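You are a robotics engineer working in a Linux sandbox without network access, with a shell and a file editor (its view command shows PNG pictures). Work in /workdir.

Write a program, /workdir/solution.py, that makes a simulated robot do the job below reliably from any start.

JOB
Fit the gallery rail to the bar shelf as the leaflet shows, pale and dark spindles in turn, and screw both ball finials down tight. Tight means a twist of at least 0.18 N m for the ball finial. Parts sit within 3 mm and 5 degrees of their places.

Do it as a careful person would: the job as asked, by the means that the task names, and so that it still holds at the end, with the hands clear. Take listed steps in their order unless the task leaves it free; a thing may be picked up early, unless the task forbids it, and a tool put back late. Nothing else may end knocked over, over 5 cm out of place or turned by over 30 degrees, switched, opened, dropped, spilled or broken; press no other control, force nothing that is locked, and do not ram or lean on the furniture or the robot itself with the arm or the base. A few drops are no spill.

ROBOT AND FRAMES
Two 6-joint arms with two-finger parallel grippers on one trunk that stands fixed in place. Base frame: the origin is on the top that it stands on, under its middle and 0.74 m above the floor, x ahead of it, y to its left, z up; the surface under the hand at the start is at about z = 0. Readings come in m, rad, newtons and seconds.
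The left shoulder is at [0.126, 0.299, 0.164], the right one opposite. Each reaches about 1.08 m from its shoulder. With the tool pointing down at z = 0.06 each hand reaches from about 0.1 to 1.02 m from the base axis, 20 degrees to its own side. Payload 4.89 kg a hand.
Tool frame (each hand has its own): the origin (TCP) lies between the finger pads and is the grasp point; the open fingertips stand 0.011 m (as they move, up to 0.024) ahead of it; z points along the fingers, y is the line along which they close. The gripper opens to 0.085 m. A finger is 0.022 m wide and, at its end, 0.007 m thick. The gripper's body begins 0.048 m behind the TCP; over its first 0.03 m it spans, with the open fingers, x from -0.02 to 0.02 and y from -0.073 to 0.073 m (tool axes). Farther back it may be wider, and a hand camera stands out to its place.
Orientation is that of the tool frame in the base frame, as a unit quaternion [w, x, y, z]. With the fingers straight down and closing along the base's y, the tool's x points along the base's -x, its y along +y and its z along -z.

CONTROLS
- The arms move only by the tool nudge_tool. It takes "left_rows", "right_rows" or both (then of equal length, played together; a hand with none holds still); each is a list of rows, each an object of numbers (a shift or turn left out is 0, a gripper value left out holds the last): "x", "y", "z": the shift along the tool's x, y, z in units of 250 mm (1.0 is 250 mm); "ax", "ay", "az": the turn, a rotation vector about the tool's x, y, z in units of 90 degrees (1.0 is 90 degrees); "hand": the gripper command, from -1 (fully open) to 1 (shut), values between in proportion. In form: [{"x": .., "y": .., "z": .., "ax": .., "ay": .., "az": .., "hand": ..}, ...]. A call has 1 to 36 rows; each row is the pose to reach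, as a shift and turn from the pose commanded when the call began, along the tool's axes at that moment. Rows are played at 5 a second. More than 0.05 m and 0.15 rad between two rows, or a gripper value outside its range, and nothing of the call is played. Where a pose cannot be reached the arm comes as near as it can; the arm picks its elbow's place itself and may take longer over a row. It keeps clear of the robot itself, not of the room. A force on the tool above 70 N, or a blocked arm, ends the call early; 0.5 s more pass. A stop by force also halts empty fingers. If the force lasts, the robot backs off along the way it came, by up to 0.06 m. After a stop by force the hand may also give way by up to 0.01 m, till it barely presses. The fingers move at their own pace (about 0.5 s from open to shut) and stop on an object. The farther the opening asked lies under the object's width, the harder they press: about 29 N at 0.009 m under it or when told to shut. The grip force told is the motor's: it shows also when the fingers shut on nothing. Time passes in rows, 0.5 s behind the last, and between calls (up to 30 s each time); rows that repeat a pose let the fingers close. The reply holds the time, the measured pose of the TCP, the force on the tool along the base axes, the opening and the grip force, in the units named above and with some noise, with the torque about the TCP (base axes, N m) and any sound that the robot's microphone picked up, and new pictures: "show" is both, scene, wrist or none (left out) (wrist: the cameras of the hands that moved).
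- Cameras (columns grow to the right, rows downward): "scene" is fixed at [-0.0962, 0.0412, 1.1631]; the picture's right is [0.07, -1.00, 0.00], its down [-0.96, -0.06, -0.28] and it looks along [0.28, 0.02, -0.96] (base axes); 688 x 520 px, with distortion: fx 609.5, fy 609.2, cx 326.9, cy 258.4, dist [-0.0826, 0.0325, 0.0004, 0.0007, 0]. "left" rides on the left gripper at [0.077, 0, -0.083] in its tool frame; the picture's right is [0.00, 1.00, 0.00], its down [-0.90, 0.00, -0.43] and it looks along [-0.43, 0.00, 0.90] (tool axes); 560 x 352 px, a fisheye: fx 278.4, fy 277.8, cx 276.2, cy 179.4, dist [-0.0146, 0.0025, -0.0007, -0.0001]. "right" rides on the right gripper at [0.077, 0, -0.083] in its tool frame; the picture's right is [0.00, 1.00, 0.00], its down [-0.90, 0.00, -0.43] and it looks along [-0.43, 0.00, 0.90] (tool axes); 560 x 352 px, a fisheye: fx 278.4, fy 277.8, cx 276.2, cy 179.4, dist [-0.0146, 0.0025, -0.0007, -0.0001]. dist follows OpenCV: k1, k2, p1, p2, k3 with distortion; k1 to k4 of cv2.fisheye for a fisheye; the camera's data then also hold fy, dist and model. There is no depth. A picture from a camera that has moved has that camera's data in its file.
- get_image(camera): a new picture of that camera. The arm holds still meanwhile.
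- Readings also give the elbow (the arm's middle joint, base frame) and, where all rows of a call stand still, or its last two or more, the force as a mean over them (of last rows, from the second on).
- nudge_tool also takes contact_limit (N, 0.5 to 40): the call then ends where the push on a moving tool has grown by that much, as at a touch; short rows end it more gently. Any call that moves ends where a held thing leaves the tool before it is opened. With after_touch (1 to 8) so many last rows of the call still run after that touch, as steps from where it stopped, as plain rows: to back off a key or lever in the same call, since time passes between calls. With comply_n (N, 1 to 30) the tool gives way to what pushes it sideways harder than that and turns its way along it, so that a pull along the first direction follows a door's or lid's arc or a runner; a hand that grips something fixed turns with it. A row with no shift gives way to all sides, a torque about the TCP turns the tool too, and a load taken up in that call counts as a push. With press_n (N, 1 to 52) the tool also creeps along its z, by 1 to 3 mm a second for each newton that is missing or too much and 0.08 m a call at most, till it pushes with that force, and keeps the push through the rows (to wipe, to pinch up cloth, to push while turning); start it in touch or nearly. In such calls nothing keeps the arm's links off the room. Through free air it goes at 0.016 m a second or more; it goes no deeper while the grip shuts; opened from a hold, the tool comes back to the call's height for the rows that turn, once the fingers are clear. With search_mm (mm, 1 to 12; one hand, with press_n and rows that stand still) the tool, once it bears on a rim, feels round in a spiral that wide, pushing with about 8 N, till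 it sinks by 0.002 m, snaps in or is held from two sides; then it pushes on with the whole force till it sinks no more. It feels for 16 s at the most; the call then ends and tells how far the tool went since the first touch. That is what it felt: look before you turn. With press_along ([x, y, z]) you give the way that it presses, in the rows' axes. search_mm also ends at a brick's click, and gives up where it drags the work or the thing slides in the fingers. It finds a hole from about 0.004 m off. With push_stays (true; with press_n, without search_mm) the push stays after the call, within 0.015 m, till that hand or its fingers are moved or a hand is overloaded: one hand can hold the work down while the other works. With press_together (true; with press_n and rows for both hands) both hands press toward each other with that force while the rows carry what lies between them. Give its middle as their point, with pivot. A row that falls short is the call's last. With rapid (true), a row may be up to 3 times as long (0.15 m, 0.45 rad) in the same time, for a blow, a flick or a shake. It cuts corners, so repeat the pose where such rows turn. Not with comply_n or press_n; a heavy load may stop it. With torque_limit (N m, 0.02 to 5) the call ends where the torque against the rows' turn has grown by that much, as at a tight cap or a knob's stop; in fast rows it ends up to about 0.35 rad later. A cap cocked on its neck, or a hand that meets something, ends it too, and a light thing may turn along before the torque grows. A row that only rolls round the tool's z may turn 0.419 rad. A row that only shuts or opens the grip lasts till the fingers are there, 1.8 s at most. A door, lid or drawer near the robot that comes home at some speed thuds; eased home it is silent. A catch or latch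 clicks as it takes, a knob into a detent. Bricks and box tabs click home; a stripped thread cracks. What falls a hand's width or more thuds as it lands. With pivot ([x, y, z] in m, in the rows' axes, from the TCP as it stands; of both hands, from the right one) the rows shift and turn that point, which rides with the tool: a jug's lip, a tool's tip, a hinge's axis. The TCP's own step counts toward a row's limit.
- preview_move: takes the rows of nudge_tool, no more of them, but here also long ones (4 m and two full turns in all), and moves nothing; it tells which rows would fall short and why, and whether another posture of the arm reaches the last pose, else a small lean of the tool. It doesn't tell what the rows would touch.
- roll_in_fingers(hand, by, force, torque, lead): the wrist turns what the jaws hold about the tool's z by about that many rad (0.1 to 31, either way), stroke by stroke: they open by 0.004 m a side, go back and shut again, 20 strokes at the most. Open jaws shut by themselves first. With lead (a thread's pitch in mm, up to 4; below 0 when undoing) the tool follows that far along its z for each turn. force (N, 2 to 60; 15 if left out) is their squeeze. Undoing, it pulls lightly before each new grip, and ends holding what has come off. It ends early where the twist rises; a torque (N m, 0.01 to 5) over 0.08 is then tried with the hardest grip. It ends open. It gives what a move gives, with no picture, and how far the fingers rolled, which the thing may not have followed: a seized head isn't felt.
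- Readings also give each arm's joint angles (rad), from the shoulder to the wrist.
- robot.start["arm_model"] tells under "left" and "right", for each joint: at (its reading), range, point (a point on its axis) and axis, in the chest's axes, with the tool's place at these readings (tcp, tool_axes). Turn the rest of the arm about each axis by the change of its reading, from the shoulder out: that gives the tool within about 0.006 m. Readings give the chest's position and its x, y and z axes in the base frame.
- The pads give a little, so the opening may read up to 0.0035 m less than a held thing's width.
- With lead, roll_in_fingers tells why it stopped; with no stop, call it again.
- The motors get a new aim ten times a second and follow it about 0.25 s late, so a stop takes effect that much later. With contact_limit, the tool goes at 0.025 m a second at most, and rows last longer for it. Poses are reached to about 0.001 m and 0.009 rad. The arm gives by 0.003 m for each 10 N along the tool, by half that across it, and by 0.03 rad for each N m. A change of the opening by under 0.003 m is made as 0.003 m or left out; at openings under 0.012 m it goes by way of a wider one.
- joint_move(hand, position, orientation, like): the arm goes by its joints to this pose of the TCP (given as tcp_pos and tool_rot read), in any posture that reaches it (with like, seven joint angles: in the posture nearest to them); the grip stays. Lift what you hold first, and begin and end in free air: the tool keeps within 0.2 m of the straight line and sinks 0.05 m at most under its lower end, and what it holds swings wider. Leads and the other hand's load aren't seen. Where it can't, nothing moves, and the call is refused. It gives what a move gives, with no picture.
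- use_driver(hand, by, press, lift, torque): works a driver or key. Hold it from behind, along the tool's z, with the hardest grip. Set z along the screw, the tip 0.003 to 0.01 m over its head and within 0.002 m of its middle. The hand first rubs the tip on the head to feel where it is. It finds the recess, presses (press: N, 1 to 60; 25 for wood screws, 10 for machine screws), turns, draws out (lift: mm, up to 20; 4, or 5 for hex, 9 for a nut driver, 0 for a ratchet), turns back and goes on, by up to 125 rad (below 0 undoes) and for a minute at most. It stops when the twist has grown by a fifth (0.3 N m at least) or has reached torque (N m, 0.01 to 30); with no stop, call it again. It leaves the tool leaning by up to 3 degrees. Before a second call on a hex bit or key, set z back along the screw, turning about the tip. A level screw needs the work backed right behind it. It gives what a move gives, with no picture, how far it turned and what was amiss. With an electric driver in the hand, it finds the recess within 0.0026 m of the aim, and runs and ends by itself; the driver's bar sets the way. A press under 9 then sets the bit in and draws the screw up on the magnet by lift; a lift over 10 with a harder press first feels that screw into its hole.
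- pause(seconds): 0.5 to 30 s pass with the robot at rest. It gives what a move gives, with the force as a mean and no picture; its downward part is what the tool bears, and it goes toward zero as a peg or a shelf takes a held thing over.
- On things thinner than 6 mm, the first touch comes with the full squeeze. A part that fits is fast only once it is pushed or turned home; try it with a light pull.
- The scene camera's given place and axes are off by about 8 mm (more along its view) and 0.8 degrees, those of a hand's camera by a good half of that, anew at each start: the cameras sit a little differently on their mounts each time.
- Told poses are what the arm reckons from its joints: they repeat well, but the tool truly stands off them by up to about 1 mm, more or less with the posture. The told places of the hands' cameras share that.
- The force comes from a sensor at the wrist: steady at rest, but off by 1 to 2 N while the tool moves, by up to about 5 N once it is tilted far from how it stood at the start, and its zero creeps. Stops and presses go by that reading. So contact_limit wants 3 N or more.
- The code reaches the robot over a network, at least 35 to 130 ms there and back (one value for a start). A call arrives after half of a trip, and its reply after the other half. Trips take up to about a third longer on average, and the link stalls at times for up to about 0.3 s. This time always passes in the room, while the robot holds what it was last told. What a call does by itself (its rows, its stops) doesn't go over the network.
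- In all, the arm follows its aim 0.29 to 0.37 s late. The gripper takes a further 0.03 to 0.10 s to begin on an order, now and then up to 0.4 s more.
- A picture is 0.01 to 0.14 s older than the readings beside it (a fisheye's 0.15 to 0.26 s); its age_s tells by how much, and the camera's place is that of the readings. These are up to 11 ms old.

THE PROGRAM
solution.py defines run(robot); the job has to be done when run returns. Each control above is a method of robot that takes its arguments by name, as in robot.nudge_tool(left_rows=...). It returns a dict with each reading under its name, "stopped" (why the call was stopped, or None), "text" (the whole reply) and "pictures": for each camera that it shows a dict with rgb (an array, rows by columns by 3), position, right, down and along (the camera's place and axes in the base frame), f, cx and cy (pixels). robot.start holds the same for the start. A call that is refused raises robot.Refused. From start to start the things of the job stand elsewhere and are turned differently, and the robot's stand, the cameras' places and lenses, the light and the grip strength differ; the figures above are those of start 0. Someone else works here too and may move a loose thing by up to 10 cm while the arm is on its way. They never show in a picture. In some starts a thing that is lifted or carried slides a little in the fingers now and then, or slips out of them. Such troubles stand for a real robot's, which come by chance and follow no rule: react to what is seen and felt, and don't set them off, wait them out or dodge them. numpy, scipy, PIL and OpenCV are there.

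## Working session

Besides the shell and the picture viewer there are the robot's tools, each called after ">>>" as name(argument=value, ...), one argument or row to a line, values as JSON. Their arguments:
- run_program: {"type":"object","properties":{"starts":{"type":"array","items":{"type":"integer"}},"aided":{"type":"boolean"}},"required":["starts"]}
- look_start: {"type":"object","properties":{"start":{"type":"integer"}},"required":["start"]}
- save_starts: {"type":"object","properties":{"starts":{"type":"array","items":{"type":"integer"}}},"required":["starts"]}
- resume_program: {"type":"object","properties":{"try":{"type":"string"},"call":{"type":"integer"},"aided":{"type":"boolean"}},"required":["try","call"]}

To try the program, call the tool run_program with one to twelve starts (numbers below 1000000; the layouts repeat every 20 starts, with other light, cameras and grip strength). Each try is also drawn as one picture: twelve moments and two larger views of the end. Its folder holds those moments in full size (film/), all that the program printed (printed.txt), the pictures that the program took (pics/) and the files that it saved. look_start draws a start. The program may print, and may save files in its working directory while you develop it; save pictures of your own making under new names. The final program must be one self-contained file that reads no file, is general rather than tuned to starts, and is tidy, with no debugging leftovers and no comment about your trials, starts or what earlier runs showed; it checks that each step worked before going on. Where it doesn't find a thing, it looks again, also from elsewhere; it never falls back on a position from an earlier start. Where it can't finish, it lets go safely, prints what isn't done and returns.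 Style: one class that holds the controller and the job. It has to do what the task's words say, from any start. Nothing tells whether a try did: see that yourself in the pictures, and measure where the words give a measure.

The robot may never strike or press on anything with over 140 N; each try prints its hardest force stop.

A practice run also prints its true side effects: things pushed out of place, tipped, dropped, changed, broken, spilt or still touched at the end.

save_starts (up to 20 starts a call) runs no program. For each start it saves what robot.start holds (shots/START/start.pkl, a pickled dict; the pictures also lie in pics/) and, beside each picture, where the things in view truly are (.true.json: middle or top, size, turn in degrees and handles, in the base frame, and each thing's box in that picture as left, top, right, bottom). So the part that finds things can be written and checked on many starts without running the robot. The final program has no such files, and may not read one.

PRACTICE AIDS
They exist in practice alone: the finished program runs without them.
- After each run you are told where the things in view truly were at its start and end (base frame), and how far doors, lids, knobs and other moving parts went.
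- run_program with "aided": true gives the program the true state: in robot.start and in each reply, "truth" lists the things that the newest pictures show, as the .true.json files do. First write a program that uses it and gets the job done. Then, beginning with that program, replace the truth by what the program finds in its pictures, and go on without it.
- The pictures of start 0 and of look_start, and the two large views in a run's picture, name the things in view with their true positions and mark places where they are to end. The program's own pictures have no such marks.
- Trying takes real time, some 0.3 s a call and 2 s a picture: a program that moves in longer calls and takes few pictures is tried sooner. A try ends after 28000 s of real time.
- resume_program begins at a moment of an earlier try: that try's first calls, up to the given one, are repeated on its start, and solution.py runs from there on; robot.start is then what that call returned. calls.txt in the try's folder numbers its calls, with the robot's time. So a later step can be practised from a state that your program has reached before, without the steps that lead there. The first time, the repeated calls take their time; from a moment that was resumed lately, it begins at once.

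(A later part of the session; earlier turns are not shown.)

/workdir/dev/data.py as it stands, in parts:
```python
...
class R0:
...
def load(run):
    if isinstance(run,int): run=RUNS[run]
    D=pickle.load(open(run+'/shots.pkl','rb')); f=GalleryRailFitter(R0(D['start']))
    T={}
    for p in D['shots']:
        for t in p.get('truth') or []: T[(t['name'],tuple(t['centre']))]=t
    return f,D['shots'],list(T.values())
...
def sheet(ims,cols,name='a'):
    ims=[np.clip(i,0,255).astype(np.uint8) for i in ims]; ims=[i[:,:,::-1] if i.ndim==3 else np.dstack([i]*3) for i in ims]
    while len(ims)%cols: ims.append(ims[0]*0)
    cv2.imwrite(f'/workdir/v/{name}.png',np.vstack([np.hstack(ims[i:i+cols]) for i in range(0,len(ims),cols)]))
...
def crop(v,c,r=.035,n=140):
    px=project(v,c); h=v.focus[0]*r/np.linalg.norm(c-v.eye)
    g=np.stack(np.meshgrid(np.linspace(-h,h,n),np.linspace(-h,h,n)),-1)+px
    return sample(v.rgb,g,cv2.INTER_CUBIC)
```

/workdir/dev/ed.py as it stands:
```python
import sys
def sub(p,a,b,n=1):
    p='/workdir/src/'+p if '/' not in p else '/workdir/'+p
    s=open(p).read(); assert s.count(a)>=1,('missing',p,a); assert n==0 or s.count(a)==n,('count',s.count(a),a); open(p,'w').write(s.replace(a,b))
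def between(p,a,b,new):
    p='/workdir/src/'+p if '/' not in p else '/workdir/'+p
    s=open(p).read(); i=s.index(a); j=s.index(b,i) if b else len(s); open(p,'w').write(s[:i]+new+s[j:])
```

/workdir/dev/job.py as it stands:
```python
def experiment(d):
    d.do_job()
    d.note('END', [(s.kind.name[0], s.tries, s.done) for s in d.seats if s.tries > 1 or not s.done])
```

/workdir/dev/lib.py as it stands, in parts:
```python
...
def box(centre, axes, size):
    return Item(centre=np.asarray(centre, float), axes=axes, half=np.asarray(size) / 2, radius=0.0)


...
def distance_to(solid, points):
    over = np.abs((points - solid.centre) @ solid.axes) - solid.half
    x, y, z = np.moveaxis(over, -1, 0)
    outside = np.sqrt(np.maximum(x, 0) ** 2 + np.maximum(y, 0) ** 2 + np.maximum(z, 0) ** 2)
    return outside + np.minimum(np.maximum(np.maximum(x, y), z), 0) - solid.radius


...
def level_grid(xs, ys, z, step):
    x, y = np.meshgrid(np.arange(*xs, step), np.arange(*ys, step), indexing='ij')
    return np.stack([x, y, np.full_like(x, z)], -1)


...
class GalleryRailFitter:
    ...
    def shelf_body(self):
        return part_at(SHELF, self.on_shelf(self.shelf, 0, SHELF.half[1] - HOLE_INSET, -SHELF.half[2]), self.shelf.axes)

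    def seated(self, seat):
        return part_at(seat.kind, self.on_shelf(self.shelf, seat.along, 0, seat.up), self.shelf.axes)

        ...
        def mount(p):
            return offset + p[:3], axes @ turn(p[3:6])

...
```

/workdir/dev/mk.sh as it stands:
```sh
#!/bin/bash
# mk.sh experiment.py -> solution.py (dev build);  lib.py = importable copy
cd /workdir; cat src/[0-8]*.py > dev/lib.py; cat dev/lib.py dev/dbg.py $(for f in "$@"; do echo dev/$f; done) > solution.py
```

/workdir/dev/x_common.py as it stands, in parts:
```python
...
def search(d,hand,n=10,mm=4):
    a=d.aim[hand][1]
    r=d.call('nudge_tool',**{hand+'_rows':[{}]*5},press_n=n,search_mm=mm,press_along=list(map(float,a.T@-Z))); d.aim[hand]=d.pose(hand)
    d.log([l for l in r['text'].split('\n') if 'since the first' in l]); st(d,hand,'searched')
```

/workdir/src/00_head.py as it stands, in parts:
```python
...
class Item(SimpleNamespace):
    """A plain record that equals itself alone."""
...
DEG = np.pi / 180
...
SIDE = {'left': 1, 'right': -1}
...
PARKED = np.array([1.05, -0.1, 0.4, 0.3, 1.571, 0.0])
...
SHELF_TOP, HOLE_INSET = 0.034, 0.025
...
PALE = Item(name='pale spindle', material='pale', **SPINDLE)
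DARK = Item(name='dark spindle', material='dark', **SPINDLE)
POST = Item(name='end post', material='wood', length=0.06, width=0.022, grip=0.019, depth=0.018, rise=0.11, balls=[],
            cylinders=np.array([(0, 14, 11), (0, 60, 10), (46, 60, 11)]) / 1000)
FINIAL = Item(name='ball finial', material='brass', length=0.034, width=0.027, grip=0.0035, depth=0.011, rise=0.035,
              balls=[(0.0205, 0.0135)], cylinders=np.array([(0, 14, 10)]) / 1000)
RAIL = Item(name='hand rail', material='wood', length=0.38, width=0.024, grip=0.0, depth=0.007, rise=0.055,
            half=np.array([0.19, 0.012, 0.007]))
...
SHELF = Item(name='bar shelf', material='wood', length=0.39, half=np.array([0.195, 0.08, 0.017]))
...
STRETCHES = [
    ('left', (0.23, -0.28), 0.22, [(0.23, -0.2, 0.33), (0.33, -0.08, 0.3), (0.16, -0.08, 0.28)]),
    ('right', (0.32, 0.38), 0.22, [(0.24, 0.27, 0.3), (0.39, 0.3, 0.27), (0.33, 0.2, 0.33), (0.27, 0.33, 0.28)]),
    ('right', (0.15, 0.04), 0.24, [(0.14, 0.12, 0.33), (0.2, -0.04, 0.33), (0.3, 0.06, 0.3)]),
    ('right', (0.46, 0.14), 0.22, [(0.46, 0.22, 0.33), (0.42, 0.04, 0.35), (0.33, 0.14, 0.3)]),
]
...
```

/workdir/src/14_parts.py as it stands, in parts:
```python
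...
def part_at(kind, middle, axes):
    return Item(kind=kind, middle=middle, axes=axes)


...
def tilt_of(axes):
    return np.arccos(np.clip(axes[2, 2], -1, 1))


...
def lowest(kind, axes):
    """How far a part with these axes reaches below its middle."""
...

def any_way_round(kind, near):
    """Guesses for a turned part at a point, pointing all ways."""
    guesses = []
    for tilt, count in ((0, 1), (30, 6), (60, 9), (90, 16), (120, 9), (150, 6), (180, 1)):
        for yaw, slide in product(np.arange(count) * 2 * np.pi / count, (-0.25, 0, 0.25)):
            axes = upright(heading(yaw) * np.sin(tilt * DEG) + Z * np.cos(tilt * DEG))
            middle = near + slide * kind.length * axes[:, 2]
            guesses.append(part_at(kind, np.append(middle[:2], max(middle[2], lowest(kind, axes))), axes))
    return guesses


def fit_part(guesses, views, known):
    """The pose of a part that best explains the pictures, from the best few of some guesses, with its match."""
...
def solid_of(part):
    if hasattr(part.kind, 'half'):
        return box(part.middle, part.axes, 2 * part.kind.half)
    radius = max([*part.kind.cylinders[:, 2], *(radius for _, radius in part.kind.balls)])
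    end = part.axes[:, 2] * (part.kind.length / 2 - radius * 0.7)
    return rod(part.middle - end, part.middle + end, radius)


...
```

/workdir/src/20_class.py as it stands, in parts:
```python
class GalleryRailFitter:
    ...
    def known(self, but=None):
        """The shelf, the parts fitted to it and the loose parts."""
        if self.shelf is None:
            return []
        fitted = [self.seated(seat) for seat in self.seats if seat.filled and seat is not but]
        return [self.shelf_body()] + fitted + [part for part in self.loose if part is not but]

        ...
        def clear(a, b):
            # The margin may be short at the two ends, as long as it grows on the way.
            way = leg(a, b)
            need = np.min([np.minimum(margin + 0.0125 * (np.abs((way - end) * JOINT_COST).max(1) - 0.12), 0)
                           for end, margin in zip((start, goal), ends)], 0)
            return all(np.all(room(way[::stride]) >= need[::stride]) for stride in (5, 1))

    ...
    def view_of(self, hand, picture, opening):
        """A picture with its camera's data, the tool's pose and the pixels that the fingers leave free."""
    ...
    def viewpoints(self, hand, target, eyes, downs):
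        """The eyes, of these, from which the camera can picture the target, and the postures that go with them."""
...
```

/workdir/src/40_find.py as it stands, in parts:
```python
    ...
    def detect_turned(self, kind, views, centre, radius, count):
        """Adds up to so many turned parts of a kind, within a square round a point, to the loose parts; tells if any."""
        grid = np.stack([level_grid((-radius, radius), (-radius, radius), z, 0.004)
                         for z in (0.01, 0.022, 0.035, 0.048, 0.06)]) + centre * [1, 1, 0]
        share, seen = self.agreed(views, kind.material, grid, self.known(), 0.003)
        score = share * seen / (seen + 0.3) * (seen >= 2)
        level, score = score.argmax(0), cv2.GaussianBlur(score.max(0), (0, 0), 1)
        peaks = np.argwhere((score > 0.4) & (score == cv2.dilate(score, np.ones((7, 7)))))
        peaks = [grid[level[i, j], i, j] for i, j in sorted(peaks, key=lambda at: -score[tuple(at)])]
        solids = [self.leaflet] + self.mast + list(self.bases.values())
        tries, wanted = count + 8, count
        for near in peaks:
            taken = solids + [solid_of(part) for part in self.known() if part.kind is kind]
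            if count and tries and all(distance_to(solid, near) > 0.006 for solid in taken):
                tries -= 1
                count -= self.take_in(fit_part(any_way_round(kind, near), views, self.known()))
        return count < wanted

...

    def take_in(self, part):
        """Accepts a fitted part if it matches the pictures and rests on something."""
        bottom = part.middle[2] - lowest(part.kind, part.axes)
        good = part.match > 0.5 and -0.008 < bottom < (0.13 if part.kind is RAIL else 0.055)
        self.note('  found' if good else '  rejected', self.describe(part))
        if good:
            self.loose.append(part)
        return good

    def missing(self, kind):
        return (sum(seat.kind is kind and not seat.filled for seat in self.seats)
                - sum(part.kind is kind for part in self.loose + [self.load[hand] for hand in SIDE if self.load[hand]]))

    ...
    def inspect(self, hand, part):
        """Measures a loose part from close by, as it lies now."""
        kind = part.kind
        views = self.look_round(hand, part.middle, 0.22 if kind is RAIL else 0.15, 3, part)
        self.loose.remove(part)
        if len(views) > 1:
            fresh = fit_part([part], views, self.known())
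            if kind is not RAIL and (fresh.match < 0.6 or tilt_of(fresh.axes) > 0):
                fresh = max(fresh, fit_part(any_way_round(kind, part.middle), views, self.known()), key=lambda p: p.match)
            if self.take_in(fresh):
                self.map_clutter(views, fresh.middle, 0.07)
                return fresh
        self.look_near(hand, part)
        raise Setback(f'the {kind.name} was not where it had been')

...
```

View /workdir/v/a.png

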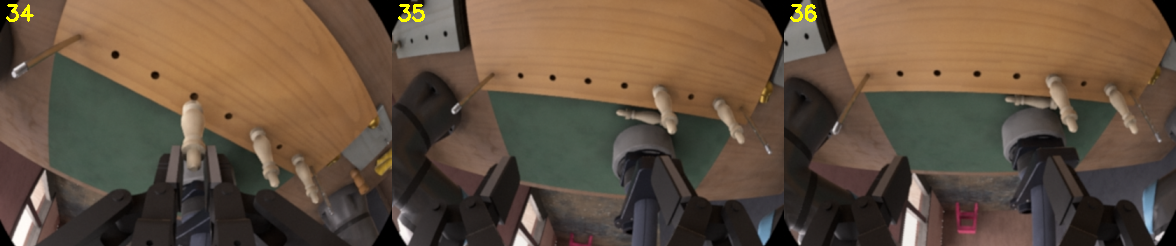

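```bash
cd /workdir/dev && cat > rep.py <<'E'
# offline replay of saved shots of whole-job runs
from data import *
KINDS={k.name:k for k in (PALE,DARK,POST,FINIAL,RAIL,SHELF)}
class P(GalleryRailFitter):
    quiet=False
    def note(s,*a):
        if not s.quiet: print(*a)
    def truth_of(s,part):
        T=[t for t in s.T if t['name']==part.kind.name]
        if not T: return ''
        t=min(T,key=lambda t:np.linalg.norm(part.middle-t['centre'])); return 'err%s tilt %s'%(np.round((part.middle-t['centre'])*1000,1),t.get('tilt'))
    def describe(s,p): return '%s %s t%.0f m%.2f %s'%(p.kind.name,np.round(p.middle*1000),tilt_of(p.axes)/DEG,p.match,s.truth_of(p))
_c={}
def shots(run):
    if run not in _c: _c.clear(); _c[run]=pickle.load(open(glob.glob('/workdir/runs/'+run)[0]+'/shots.pkl','rb'))
    return _c[run]
def scene(run,idx,drop=()):
    D=shots(run); f=P(R0(D['start'])); S=[D['shots'][i] for i in idx]; p=S[-1]
    f.mount[p['hand']]=p['mount']; f.wood[p['hand']]=p['wood']; f.unseen=[]
    K=[part_at(KINDS[n],m,a) for n,m,a in p['known']]
    f.shelf=Item(place=K[0].middle-K[0].axes@[0,SHELF.half[1]-HOLE_INSET,-SHELF.half[2]],axes=K[0].axes)
    f.shelf_level={h:f.shelf.place[2] for h in SIDE}
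    for s in f.seats: s.along*=np.sign(f.shelf.axes[1,0])
    for k in K[1:]:
        seat=[s for s in f.seats if s.kind is k.kind and np.linalg.norm(f.seated(s).middle-k.middle)<.001]
        if seat: seat[0].filled=True
        elif k.kind not in drop: f.loose.append(k)
    T={}
    for q in S:
        for t in q.get('truth') or []: T[(t['name'],tuple(t['centre']))]=t
    f.T=list(T.values())
    return f,[f.view_of(q['hand'],q,q['opening']) for q in S]
def marks(run,pat):
    return [(int(re.search(r'#(\d+)\]',l).group(1)),l.strip()) for l in open(glob.glob('/workdir/runs/'+run)[0]+'/log.txt') if re.search(pat,l)]
E
python - <<'E'
from ed import *
sub('14_parts.py','''    """Guesses for a turned part at a point, pointing all ways."""
    guesses = []
''','''    """Guesses for a turned part at a point, pointing all ways, and for one that stands anywhere close by."""
    guesses = [part_at(kind, near * [1, 1, 0] + foot + kind.length / 2 * Z, np.eye(3)) for height in (0, 0.01)
               for foot in level_grid((-0.3 * kind.length, 0.31 * kind.length), (-0.3 * kind.length, 0.31 * kind.length),
                                      height, kind.length / 10).reshape(-1, 3)]
''')
between('40_find.py','    def take_in(','    def missing','''    def take_in(self, part):
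        """Accepts a fitted part if it matches the pictures and rests on something."""
        bottom = part.middle[2] - lowest(part.kind, part.axes)
        over_shelf = distance_to(solid_of(self.shelf_body()), part.middle * [1, 1, 0]) < 0.01
        good = part.match > 0.5 and -0.008 < bottom < (0.028 if not over_shelf else 0.13 if part.kind is RAIL else 0.045)
        self.note('  found' if good else '  rejected', self.describe(part))
        if good:
            self.loose.append(part)
        return good

''')
E
./mk.sh job.py; cat > t2.py <<'E'
from rep import *
import time
for run in ['022_start9','022_start10','022_start13']+['023_start%d'%i for i in range(8)]:
    n=marks(run,'STEP')[0][0]
    f,V=scene(run,range(n-4,n)); f.quiet=True; t=time.time()
    c=np.append(STRETCHES[1][1],.02)
    for k in (PALE,DARK):
        while f.missing(k) and f.detect_turned(k,V,c,.22,f.missing(k)): pass
    print(run,round(time.time()-t,1),[sum(p.kind is k for p in f.loose) for k in (PALE,DARK)],[f.describe(p) for p in f.loose if p.kind in (PALE,DARK) and (tilt_of(p.axes)>0 or p.match<.62)])
E
python t2.py
```

```text
022_start9 2.1 [4, 3] []
022_start10 2.2 [4, 3] []
022_start13 3.5 [4, 2] []
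023_start0 2.2 [4, 3] ['pale spindle [179. 518.  33.] t89 m0.80 err[-10.7  27.8 -20.2] tilt 0']
023_start1 1.7 [4, 3] []
023_start2 3.4 [4, 1] []
023_start3 0.9 [4, 3] []
023_start4 3.0 [4, 1] []
023_start5 3.2 [4, 2] ['dark spindle [213. 320.   5.] t95 m0.52 err[-46.3 -77.5 -48.2] tilt 0']
023_start6 3.1 [4, 2] []
023_start7 3.0 [4, 2] ['dark spindle [217. 323.   3.] t93 m0.58 err[-47.  -76.9 -50.5] tilt 0']
```

```bash
cd /workdir/dev && cat > t3.py <<'E'
from rep import *
run='023_start4'
n=marks(run,'STEP')[0][0]
f,V=scene(run,range(n-4,n))
print([np.round(v.eye,2) for v in V])
c=np.array([.22,.42,.05])
sheet([crop(v,c,.13,280) for v in V]+[crop(Item(**{**v.__dict__,'rgb':np.dstack([v.shares['dark'],v.shares['pale'],v.shares['black']])*255}),c,.13,280) for v in V],4)
f.detect_turned(PALE,V,np.append(STRETCHES[1][1],.02),.22,4)
f.detect_turned(DARK,V,np.append(STRETCHES[1][1],.02),.22,3)
E
python t3.py
```

```text
[array([0.24, 0.27, 0.3 ]), array([0.39, 0.3 , 0.27]), array([0.33, 0.2 , 0.33]), array([0.27, 0.33, 0.28])]
  found pale spindle [195. 343.  55.] t0 m0.88 err[-0.2  0.5  2.2] tilt 0
  found pale spindle [193. 392.  55.] t0 m0.87 err[0.3 0.2 2.5] tilt 0
  found pale spindle [192. 442.  56.] t0 m0.86 err[0.8 0.2 3.3] tilt 0
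  found pale spindle [189. 493.  56.] t0 m0.85 err[0.2 1.1 3.1] tilt 0
  rejected dark spindle [251. 467.  61.] t120 m0.48 err[-0.  22.6  7.7] tilt 0
  rejected dark spindle [251. 466.  55.] t111 m0.46 err[-0.  22.3  2.3] tilt 0
  found dark spindle [253. 395.  54.] t0 m0.76 err[-0.2  1.4  0.6] tilt 0
  rejected dark spindle [503. 587.  80.] t93 m0.13 err[254.3  93.2  27.3] tilt 0
  rejected dark spindle [290. 405.   9.] t79 m0.33 err[ 37.5  11.4 -44. ] tilt 0
  rejected dark spindle [345. 468.  11.] t32 m0.30 err[ 94.2  24.5 -41.8] tilt 0
  rejected dark spindle [467. 589.  80.] t94 m0.15 err[218.   94.9  27. ] tilt 0
  rejected dark spindle [254. 315.   2.] t0 m0.30 err[  0.9 -79.4 -50.8] tilt 0
  rejected dark spindle [413. 606.  72.] t86 m0.12 err[163.8 112.1  18.8] tilt 0
  rejected dark spindle [434. 594.  78.] t97 m0.14 err[185.4 100.4  25.2] tilt 0
```

View /workdir/v/a.png

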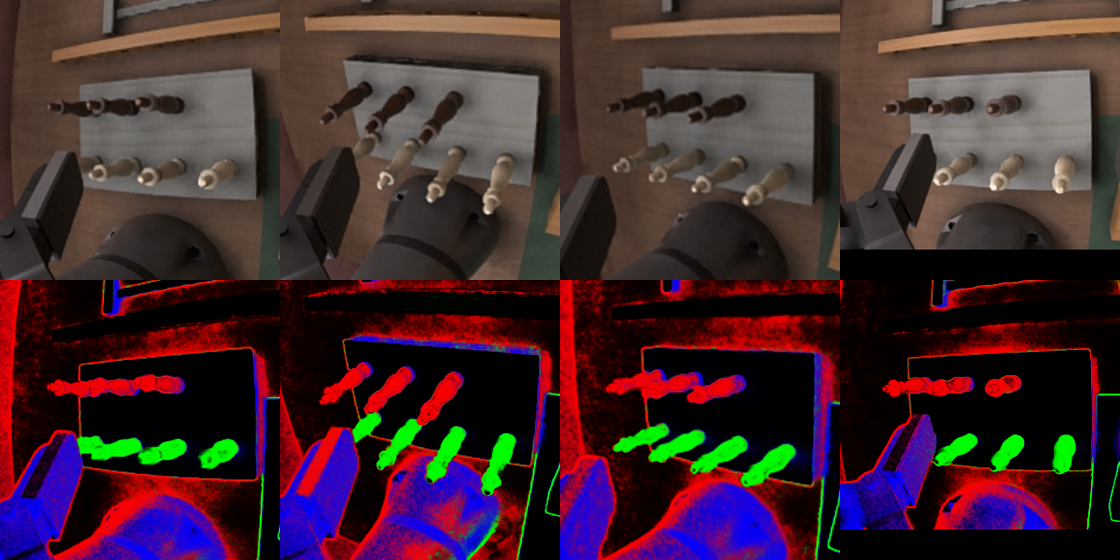

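```bash
cd /workdir/dev && python - <<'E'
from ed import *
between('14_parts.py','def any_way_round(','    for tilt, count in','''def standing(kind, near):
    """Guesses for a turned part that stands close by a point."""
    span = (-0.3 * kind.length, 0.31 * kind.length)
    feet = np.vstack([level_grid(span, span, height, kind.length / 10).reshape(-1, 3) for height in (0, 0.01)])
    return [part_at(kind, near * [1, 1, 0] + foot + kind.length / 2 * Z, np.eye(3)) for foot in feet]


def any_way_round(kind, near):
    """Guesses for a turned part at a point, pointing all ways."""
    guesses = []
''')
sub('40_find.py','''                count -= self.take_in(fit_part(any_way_round(kind, near), views, self.known()))
''','''                count -= self.take_in(self.fit_turned(kind, near, views))
''')
between('40_find.py','    def take_in(','    def missing','''    def fit_turned(self, kind, near, views):
        fits = [fit_part(guesses(kind, near), views, self.known()) for guesses in (standing, any_way_round)]
        return max(fits, key=lambda part: part.match * self.rests(part))

    def rests(self, part):
        """Whether a part is at a height at which something could bear it."""
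        bottom = part.middle[2] - lowest(part.kind, part.axes)
        over_shelf = distance_to(solid_of(self.shelf_body()), part.middle * [1, 1, 0]) < 0.01
        return -0.006 < bottom < (0.028 if not over_shelf else 0.13 if part.kind is RAIL else 0.045)

    def take_in(self, part):
        """Accepts a fitted part as a loose one, if it matches the pictures and rests on something."""
        good = part.match > 0.5 and self.rests(part)
        self.note('  found' if good else '  rejected', self.describe(part))
        if good:
            self.loose.append(part)
        return good

''')
sub('40_find.py',"fresh = max(fresh, fit_part(any_way_round(kind, part.middle), views, self.known()), key=lambda p: p.match)","fresh = max(fresh, self.fit_turned(kind, part.middle, views), key=lambda fit: fit.match)")
E
./mk.sh job.py; python t2.py; cat > t3.py <<'E'
from rep import *
f,V=scene('023_start4',[14]); f.unseen=[box([0.3, 0.1, 0.06], np.eye(3), [0.4, 1.0, 0.12])]
for h in SIDE: f.state[h+'_joint angles']=np.insert(PARKED,2,0)
c=np.array([.29,.4,.02])
for z in (.27,.32):
  print(z)
  for x in (.15,.2,.25,.3,.35,.4,.45,.5):
    print(x,[len(f.viewpoints('right',c,[np.array([x,y,z])],[X,-X,Y,-Y])[0]) for y in (.25,.3,.35,.4,.45,.5)])
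E
python t3.py
```

```text
022_start9 1.3 [4, 3] []
022_start10 1.3 [4, 3] []
022_start13 5.1 [4, 2] []
023_start0 1.5 [4, 3] ['pale spindle [179. 518.  33.] t90 m0.80 err[-10.6  27.5 -20.2] tilt 0']
023_start1 2.5 [4, 3] []
023_start2 5.2 [4, 1] []
023_start3 1.4 [4, 3] []
023_start4 1.3 [4, 3] []
023_start5 1.4 [4, 3] []
023_start6 4.8 [4, 2] []
023_start7 1.3 [4, 3] []
0.27
0.15 [4, 2, 2, 2, 0, 0]
0.2 [4, 4, 2, 2, 1, 0]
0.25 [4, 4, 3, 2, 1, 0]
0.3 [3, 3, 3, 2, 1, 0]
0.35 [3, 3, 3, 2, 1, 0]
0.4 [3, 3, 2, 1, 0, 0]
0.45 [2, 2, 2, 1, 0, 0]
0.5 [2, 2, 2, 1, 0, 0]
0.32
0.15 [4, 3, 2, 2, 1, 0]
0.2 [4, 4, 3, 2, 1, 0]
0.25 [4, 4, 3, 1, 1, 0]
0.3 [4, 4, 3, 2, 1, 0]
0.35 [4, 3, 2, 2, 1, 0]
0.4 [4, 3, 2, 1, 0, 0]
0.45 [2, 2, 2, 1, 0, 0]
0.5 [2, 2, 1, 0, 0, 0]
```

```bash
cd /workdir/dev && cat > t3.py <<'E'
from rep import *
ims=[]
for run in ('022_start13','023_start2','023_start6'):
    n=marks(run,'STEP')[0][0]
    f,V=scene(run,range(n-4,n)); c=np.append(STRETCHES[1][1],.02); f.quiet=True
    f.detect_turned(PALE,V,c,.22,4)
    for t in f.T:
        if t['name']==DARK.name:
            p=part_at(DARK,np.array(t['centre']),np.eye(3)); print(run,f.describe(f.fit_turned(DARK,p.middle,V)))
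    c=np.mean([t['centre'] for t in f.T if 'spindle' in t['name']],0)
    ims+=[crop(v,c,.13,200) for v in V[1:]]+[crop(Item(**{**v.__dict__,'rgb':np.dstack([v.shares['dark'],v.shares['pale'],v.shares['black']])*255}),c,.13,200) for v in V[1:]]
sheet(ims,6)
f.unseen=[box([0.3, 0.1, 0.06], np.eye(3), [0.4, 1.0, 0.12])]
for e in [(.22,.44,.28),(.25,.42,.28),(.42,.38,.27),(.36,.25,.3),(.17,.33,.28)]: print(e,len(f.viewpoints('right',np.array([.32,.38,.02]),[np.array(e)],[X,-X])[0]),len(f.viewpoints('right',np.array([.32,.38,.02]),[np.array(e)],[Y,-Y])[0]))
E
python t3.py
```

```text
022_start13 dark spindle [300. 441.  54.] t0 m0.71 err[-0.3  1.   1.2] tilt 0
022_start13 dark spindle [300. 391.  52.] t0 m0.72 err[-0.   1.2 -0.9] tilt 0
022_start13 dark spindle [300. 341.  53.] t0 m0.74 err[0.  0.7 0.1] tilt 0
023_start2 dark spindle [270. 450.  53.] t0 m0.70 err[0.8 1.  0. ] tilt 0
023_start2 dark spindle [267. 400.  52.] t0 m0.77 err[ 0.6  1.5 -1. ] tilt 0
023_start2 dark spindle [263. 350.  51.] t0 m0.76 err[ 0.2  1.2 -1.8] tilt 0
023_start6 dark spindle [261. 397.  54.] t0 m0.72 err[0.6 0.7 1.3] tilt 0
023_start6 dark spindle [263. 347.  52.] t0 m0.78 err[ 1.1  0.9 -0.6] tilt 0
023_start6 dark spindle [266. 296.  53.] t0 m0.75 err[0.9 0.5 0.4] tilt 0
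(0.22, 0.44, 0.28) 0 1
(0.25, 0.42, 0.28) 0 1
(0.42, 0.38, 0.27) 1 1
(0.36, 0.25, 0.3) 2 2
(0.17, 0.33, 0.28) 1 1
```

View /workdir/v/a.png

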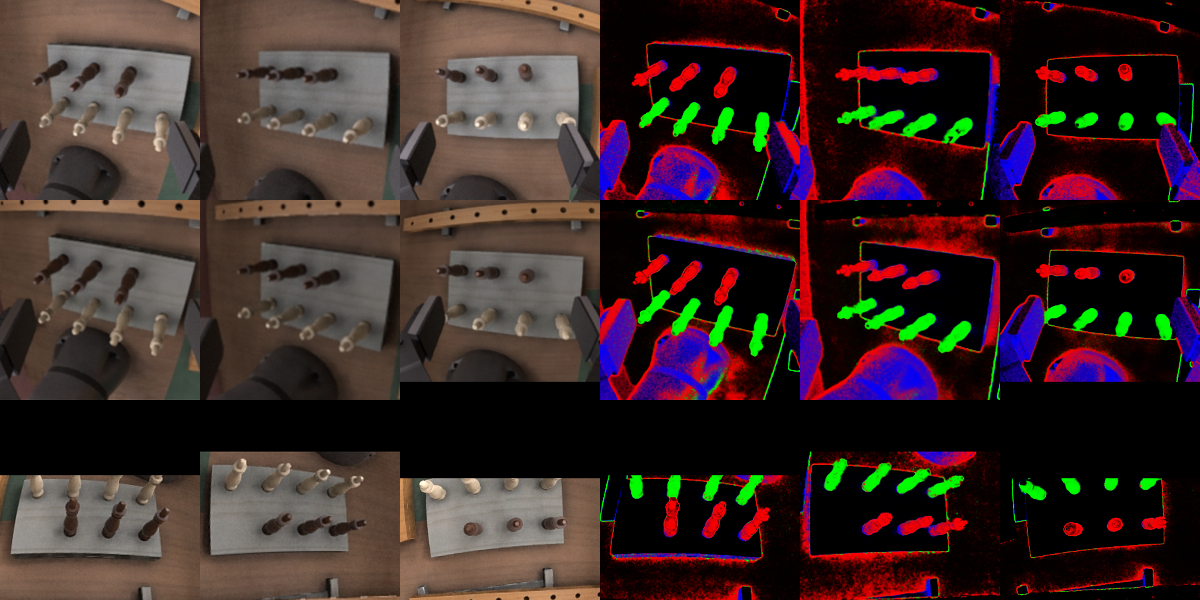

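```bash
cd /workdir; wc -l src/* dev/*.py
```

```text
    92 src/00_head.py
   109 src/10_geom.py
    82 src/12_fit.py
   284 src/14_parts.py
   361 src/20_class.py
   156 src/30_shelf.py
   140 src/40_find.py
   215 src/50_move.py
   284 src/60_fit.py
    78 dev/base0.py
    12 dev/cam0.py
    29 dev/data.py
    59 dev/dbg.py
    21 dev/e1.py
    12 dev/e10.py
    57 dev/e11.py
    80 dev/e12.py
    33 dev/e13.py
    32 dev/e2.py
    30 dev/e3.py
    17 dev/e4.py
    19 dev/e5.py
    20 dev/e6.py
    88 dev/e7.py
    39 dev/e8.py
    49 dev/e9.py
     7 dev/ed.py
     3 dev/job.py
    18 dev/kin_test.py
  1723 dev/lib.py
    24 dev/mock.py
    34 dev/rep.py
     7 dev/sheet.py
    20 dev/strip.py
     9 dev/t.py
    10 dev/t1.py
     9 dev/t2.py
    14 dev/t3.py
    40 dev/tp.py
    78 dev/x_common.py
  4394 total
```

```bash
cd /workdir; cat src/00_head.py src/10_geom.py src/12_fit.py
```

```text
"""Fits the gallery rail to the bar shelf: spindles, end posts, hand rail, ball finials.

Everything is found with the two hand cameras, which are first calibrated on the shelf's row of holes.
Lengths are in metres, angles in radians, places in the base frame.
"""
from functools import cache
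from itertools import combinations, product
from types import SimpleNamespace

import cv2
import numpy as np
from scipy.optimize import least_squares
from scipy.spatial import cKDTree
from scipy.spatial.transform import Rotation


class Item(SimpleNamespace):
    """A plain record that equals itself alone."""
    __eq__, __ne__, __hash__ = object.__eq__, object.__ne__, object.__hash__


class Setback(Exception):
    """A step that did not work out as things stood."""


X, Y, Z = np.eye(3)
DEG = np.pi / 180

# The robot.
SIDE = {'left': 1, 'right': -1}
OTHER = {'left': 'right', 'right': 'left'}
UPPER_ARM, FOREARM, WRIST_SHIFT, WRIST_LINK, TOOL_LENGTH = 0.425, 0.392, 0.134, 0.1, 0.242
JOINT_LOW = np.array([-0.9, -1.3, 0.3, -1.0, 0.4, -2.95])
JOINT_HIGH = np.array([2.2, 1.7, 2.8, 4.6, 2.74, 2.95])
JOINT_COST = np.array([2.0, 2.0, 1.5, 1.0, 1.0, 0.8])
PARKED = np.array([1.05, -0.1, 0.4, 0.3, 1.571, 0.0])
FULL_OPENING = 0.085

# The kit.
SHELF_TOP, HOLE_INSET = 0.034, 0.025
PITCH, HOLE_RADIUS = 0.042, 0.004
STUD_AT, STUD_TOP, STUD_RADIUS = 0.168, 0.119, 0.003
TENON, RAIL_TOP = 0.01, 0.074
TIGHT = 0.27
LEAFLET_LEAN = 21 * DEG

# Turned parts have their axis along z: cylinders as (from, to, radius) up from the foot, balls as (height, radius).
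# Boxes have their length along x. A part is pinched at `grip` over its middle, where it is `width` across, with the
# fingertips `depth` beyond that point; it comes to its seat from `rise` above.
SPINDLE = dict(length=0.083, width=0.0145, grip=0.024, depth=0.021, rise=0.04, balls=[], cylinders=np.array([
    (0, 83, 3.7), (10, 16, 8.5), (10, 70, 5.6), (21, 47, 7), (25, 39, 8.7), (61, 70, 7)]) / 1000)
PALE = Item(name='pale spindle', material='pale', **SPINDLE)
DARK = Item(name='dark spindle', material='dark', **SPINDLE)
POST = Item(name='end post', material='wood', length=0.06, width=0.022, grip=0.019, depth=0.018, rise=0.11, balls=[],
            cylinders=np.array([(0, 14, 11), (0, 60, 10), (46, 60, 11)]) / 1000)
FINIAL = Item(name='ball finial', material='brass', length=0.034, width=0.027, grip=0.0035, depth=0.011, rise=0.035,
              balls=[(0.0205, 0.0135)], cylinders=np.array([(0, 14, 10)]) / 1000)
RAIL = Item(name='hand rail', material='wood', length=0.38, width=0.024, grip=0.0, depth=0.007, rise=0.055,
            half=np.array([0.19, 0.012, 0.007]))
RAIL_ON_EDGE = Item(name='hand rail', material='wood', length=0.38, width=0.014, grip=0.007, depth=0.005, rise=0.055,
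                    half=np.array([0.19, 0.007, 0.012]))
SHELF = Item(name='bar shelf', material='wood', length=0.39, half=np.array([0.195, 0.08, 0.017]))

# The leaflet's steps: each part, its place along the row of holes, and the height of its middle over the shelf.
STEPS = ([(PALE, k * PITCH, 0.0315) for k in (-3, -1, 1, 3)] + [(DARK, k * PITCH, 0.0315) for k in (-2, 0, 2)]
         + [(POST, k * STUD_AT, 0.03) for k in (-1, 1)] + [(RAIL, 0, 0.067)]
         + [(FINIAL, k * STUD_AT, 0.091) for k in (-1, 1)])

# The bench in stretches: the hand that pictures each, its middle, half its width, and the camera's places.
STRETCHES = [
    ('left', (0.23, -0.28), 0.22, [(0.23, -0.2, 0.33), (0.33, -0.08, 0.3), (0.16, -0.08, 0.28)]),
    ('right', (0.32, 0.38), 0.22, [(0.24, 0.27, 0.3), (0.39, 0.3, 0.27), (0.33, 0.2, 0.33), (0.27, 0.33, 0.28)]),
    ('right', (0.15, 0.04), 0.24, [(0.14, 0.12, 0.33), (0.2, -0.04, 0.33), (0.3, 0.06, 0.3)]),
    ('right', (0.46, 0.14), 0.22, [(0.46, 0.22, 0.33), (0.42, 0.04, 0.35), (0.33, 0.14, 0.3)]),
]

# Colours as log(red / green), log(green / blue) and log(green), less those of the shelf's wood:
# material, mean, spread, and how closely the first two go together.
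COLOURS = [
    ('table', (-0.035, -0.19, -0.5), (0.025, 0.035, 0.45), 0.5),
    ('wood', (0.03, 0.0, -0.25), (0.035, 0.06, 0.5), 0.8),
    ('pale', (-0.15, -0.2, -0.45), (0.025, 0.035, 0.4), 0.7),
    ('dark', (0.03, -0.18, -1.45), (0.065, 0.06, 0.28), 0.8),
    ('dark', (-0.11, -0.3, -0.85), (0.035, 0.035, 0.35), 0.7),
    ('grey', (-0.275, -0.37, -0.1), (0.025, 0.03, 0.45), 0.4),
    ('black', (-0.27, -0.39, -1.4), (0.05, 0.06, 0.4), 0.4),
    ('black', (-0.14, -0.3, -1.75), (0.05, 0.055, 0.25), 0.7),
    ('mat', (-0.475, -0.26, -0.5), (0.04, 0.04, 0.5), 0.0),
    ('cloth', (-0.085, 0.47, -0.1), (0.018, 0.13, 0.35), 0.4),
    ('brass', (0.02, 0.45, -0.5), (0.045, 0.13, 0.4), 0.5),
    ('brass', (-0.14, 0.2, 0.3), (0.06, 0.11, 0.25), 0.85),
]

# ---------------------------------------------------------------- geometry

def unit(v):
    v = np.asarray(v, float)
    return v / np.maximum(np.linalg.norm(v, axis=-1, keepdims=True), 1e-12)


def turn(rotvec):
    return Rotation.from_rotvec(rotvec).as_matrix()


def turn_of(matrix):
    return Rotation.from_matrix(matrix).as_rotvec()


def heading(angle):
    return np.array([np.cos(angle), np.sin(angle), 0.0])


def frame(z, x):
    """Axes (as columns) with this z, and x as near to the given one as it can be."""
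    z = unit(z)
    x = unit(x - z * (x * z).sum(-1, keepdims=True))
    return np.stack([x, np.cross(z, x), z], -1)


def angle_between(a, b):
    return np.arccos(np.clip(np.dot(unit(a), unit(b)), -1, 1))


def box(centre, axes, size):
    return Item(centre=np.asarray(centre, float), axes=axes, half=np.asarray(size) / 2, radius=0.0)


def rod(a, b, radius):
    """A rod with round ends, as a box of no width with a radius."""
    a, b = np.asarray(a, float), np.asarray(b, float)
    along = b - a + 1e-9 * Z
    return Item(centre=(a + b) / 2, axes=frame(along, np.array([0.6, 0.7, 0.1])),
                half=Z * np.linalg.norm(along) / 2, radius=radius)


def distance_to(solid, points):
    over = np.abs((points - solid.centre) @ solid.axes) - solid.half
    x, y, z = np.moveaxis(over, -1, 0)
    outside = np.sqrt(np.maximum(x, 0) ** 2 + np.maximum(y, 0) ** 2 + np.maximum(z, 0) ** 2)
    return outside + np.minimum(np.maximum(np.maximum(x, y), z), 0) - solid.radius


def finger_reach(opening):
    """How far the fingertips stand ahead of the TCP."""
    return np.sqrt(0.057 ** 2 - (opening / 2 - 0.006) ** 2) - 0.0328


@cache
def hand_balls(opening):
    """The fingers, then the gripper's body and its camera, as rows of (x, y, z, radius) in the tool frame."""
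    tip, half = finger_reach(opening), opening / 2
    fingers, body = [], [(0.085, 0, -0.095, 0.028), (0.05, 0, -0.115, 0.022)]
    for s in (1, -1):
        fingers += [(x, s * (half + 0.0035), tip - back, 0.0035)
                    for x in (-0.0078, 0, 0.0078) for back in (0.003, 0.01, 0.018, 0.026)]
        fingers += [(x, s * (half + 0.009), tip - back, 0.008) for x in (-0.005, 0.005) for back in (0.028, 0.04)]
        knuckle, root = np.array([half + 0.011, tip - 0.048]), np.array([0.047 + 0.3 * half, -0.058])
        for t in (0, 0.5, 1):
            y, z = knuckle + t * (root - knuckle)
            body += [(x, s * y, z, 0.012) for x in (-0.007, 0.007)]
        body += [(0, s * 0.042, -0.075, 0.022), (0, s * 0.015, -0.068, 0.021)]
    body += [(0, 0, z, 0.04) for z in (-0.095, -0.12, -0.145)]
    return np.array(fingers), np.array(body)


# ---------------------------------------------------------------- pictures

def project(view, points):
    """Pixels (column, row) of points in a fisheye picture."""
    c = (np.asarray(points) - view.eye) @ view.axes
    r = np.hypot(c[..., 0], c[..., 1]) + 1e-12
    t = np.arctan2(r, c[..., 2])
    bent = t * (1 + np.polyval(np.append(view.dist[::-1], 0), np.minimum(t * t, 2)))
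    return c[..., :2] * (bent / r)[..., None] * view.focus + view.middle


def rays(view, pixels):
    flat = (np.asarray(pixels, float) - view.middle) / view.focus
    bent = np.linalg.norm(flat, axis=-1, keepdims=True) + 1e-12
    t = bent
    for _ in range(4):
        t = bent / (1 + np.polyval(np.append(view.dist[::-1], 0), t * t))
    return np.concatenate([flat * np.sin(t) / bent, np.cos(t)], -1) @ view.axes.T


def on_level(view, pixels, z):
    ray = rays(view, pixels)
    return view.eye + ray * ((z - view.eye[2]) / np.minimum(ray[..., 2:], -1e-3))


def sample(image, pixels, how=cv2.INTER_LINEAR):
    """An image's values at pixels of any shape; zero outside the image."""
    flat = pixels.reshape(-1, 2).astype(np.float32)
    grid = np.vstack([flat, np.zeros((-len(flat) % 256 or 256, 2), np.float32)]).reshape(-1, 256, 2)
    values = cv2.remap(image, grid, None, how).reshape((-1,) + image.shape[2:])
    return values[:len(flat)].reshape(pixels.shape[:-1] + image.shape[2:])


def level_grid(xs, ys, z, step):
    x, y = np.meshgrid(np.arange(*xs, step), np.arange(*ys, step), indexing='ij')
    return np.stack([x, y, np.full_like(x, z)], -1)


def patches(view, grid):
    """The picture laid out on a grid of points, and where it has anything to show."""
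    pixels = project(view, grid)
    return sample(view.rgb, pixels), sample(view.free, pixels) > 0.99


def ring(radius, count):
    angles = np.arange(count) * 2 * np.pi / count
    return radius * np.column_stack([np.cos(angles), np.sin(angles), np.zeros(count)])


def dark_spots(view, grid, radius):
    """Where a level grid of 1 mm shows holes: spots much darker than all of a ring round them."""
    rgb, seen = patches(view, grid)
    red = cv2.GaussianBlur(rgb[..., 0], (0, 0), 1.2) + 4
    size = round(radius * 1000)
    rim = cv2.circle(np.zeros((2 * size + 1,) * 2, np.uint8), (size, size), size, 1)
    depth = cv2.GaussianBlur(np.maximum(1 - red / cv2.erode(red * seen + 1, rim), 0), (0, 0), 1)
    return grid[(depth > 0.25) & (depth == cv2.dilate(depth, np.ones((11, 11))))]


def rows_of_holes(spots, count):
    """(middle, direction) of each straight row of so many spots, one pitch apart."""
    rows, tree = [], cKDTree(spots)
    for a, b in combinations(spots, 2):
        if abs(np.linalg.norm(b - a) / (PITCH * (count - 1)) - 1) < 0.05:
            misses, nearest = tree.query(np.linspace(a, b, count))
            if misses.max() < 0.003:
                rows.append((spots[nearest].mean(0), unit(b - a)))
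    return rows


def edge_marks(view, points, outward, reach, strength):
    """Looks across an outline for its edge: the pixels found, the directions looked in, and how clear each edge is."""
    pixels = project(view, points)
    across = unit(project(view, points + 1e-4 * outward) - pixels)
    steps = np.arange(-reach - 1.5, reach + 1.6, 0.5)
    lines = pixels[:, None] + across[:, None] * steps[:, None]
    colours = sample(view.rgb, lines)
    score = strength(colours[:, :-4], colours[:, 4:])
    steps = steps[2:-2]
    best = np.argmax(score[:, 1:-1] * (1 - 0.3 * (steps[1:-1] / reach) ** 2), 1) + 1
    before, peak, after = (score[np.arange(len(score)), best + k] for k in (-1, 0, 1))
    shift = steps[best] + np.clip(0.25 * (before - after) / np.minimum(before - 2 * peak + after, -1e-6), -0.5, 0.5)
    seen = sample(view.free, lines).min(1) > 0.99
    return pixels + across * shift[:, None], across, np.clip(peak, 0, 1) * seen


def fit_outline(views, outline, spread, reaches, strength, start=None):
    """Fits parameters, each zero within its spread, so that outline(parameters, view) lies on the pictures' edges.

    The outline gives the view to use, points, their outward directions and weights. Returns the parameters and the
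    share of the outline that lies on a clear edge.
    """
    found = np.zeros(len(spread)) if start is None else start / spread
    for reach in reaches:
        marks = []
        for view in views:
            view, points, outward, weights = outline(found * spread, view)
            pixels, across, clear = edge_marks(view, points, outward, reach, strength)
            marks.append((pixels, across, clear * weights, weights * (sample(view.free, pixels) > 0.99)))

        def misses(scaled):
            outlines = (outline(scaled * spread, view) for view in views)
            return np.concatenate([((project(view, points) - pixels) * across).sum(1)
                                   for (view, points, *_), (pixels, across, *_) in zip(outlines, marks)])

        clear = np.concatenate([mark[2] for mark in marks])
        for _ in range(3):
            miss = misses(found)
            slopes = np.column_stack([misses(found + 1e-3 * step) - miss for step in np.eye(len(found))]) / 1e-3
            weights = clear / (1 + (miss / max(reach / 3, 0.6)) ** 2)
            found = found - np.linalg.solve(slopes.T @ (slopes * weights[:, None]) + np.eye(len(found)),
                                            slopes.T @ (miss * weights) + found)
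    on_edge = np.minimum(2 * clear, 1) * (np.abs(misses(found)) < 1)
    return found * spread, on_edge.sum() / max(sum(mark[3].sum() for mark in marks), 1)


def darker_inside(inner, outer):
    return 2 * (outer[..., 0] - inner[..., 0]) / (outer[..., 0].max(1, keepdims=True) + 10)
```

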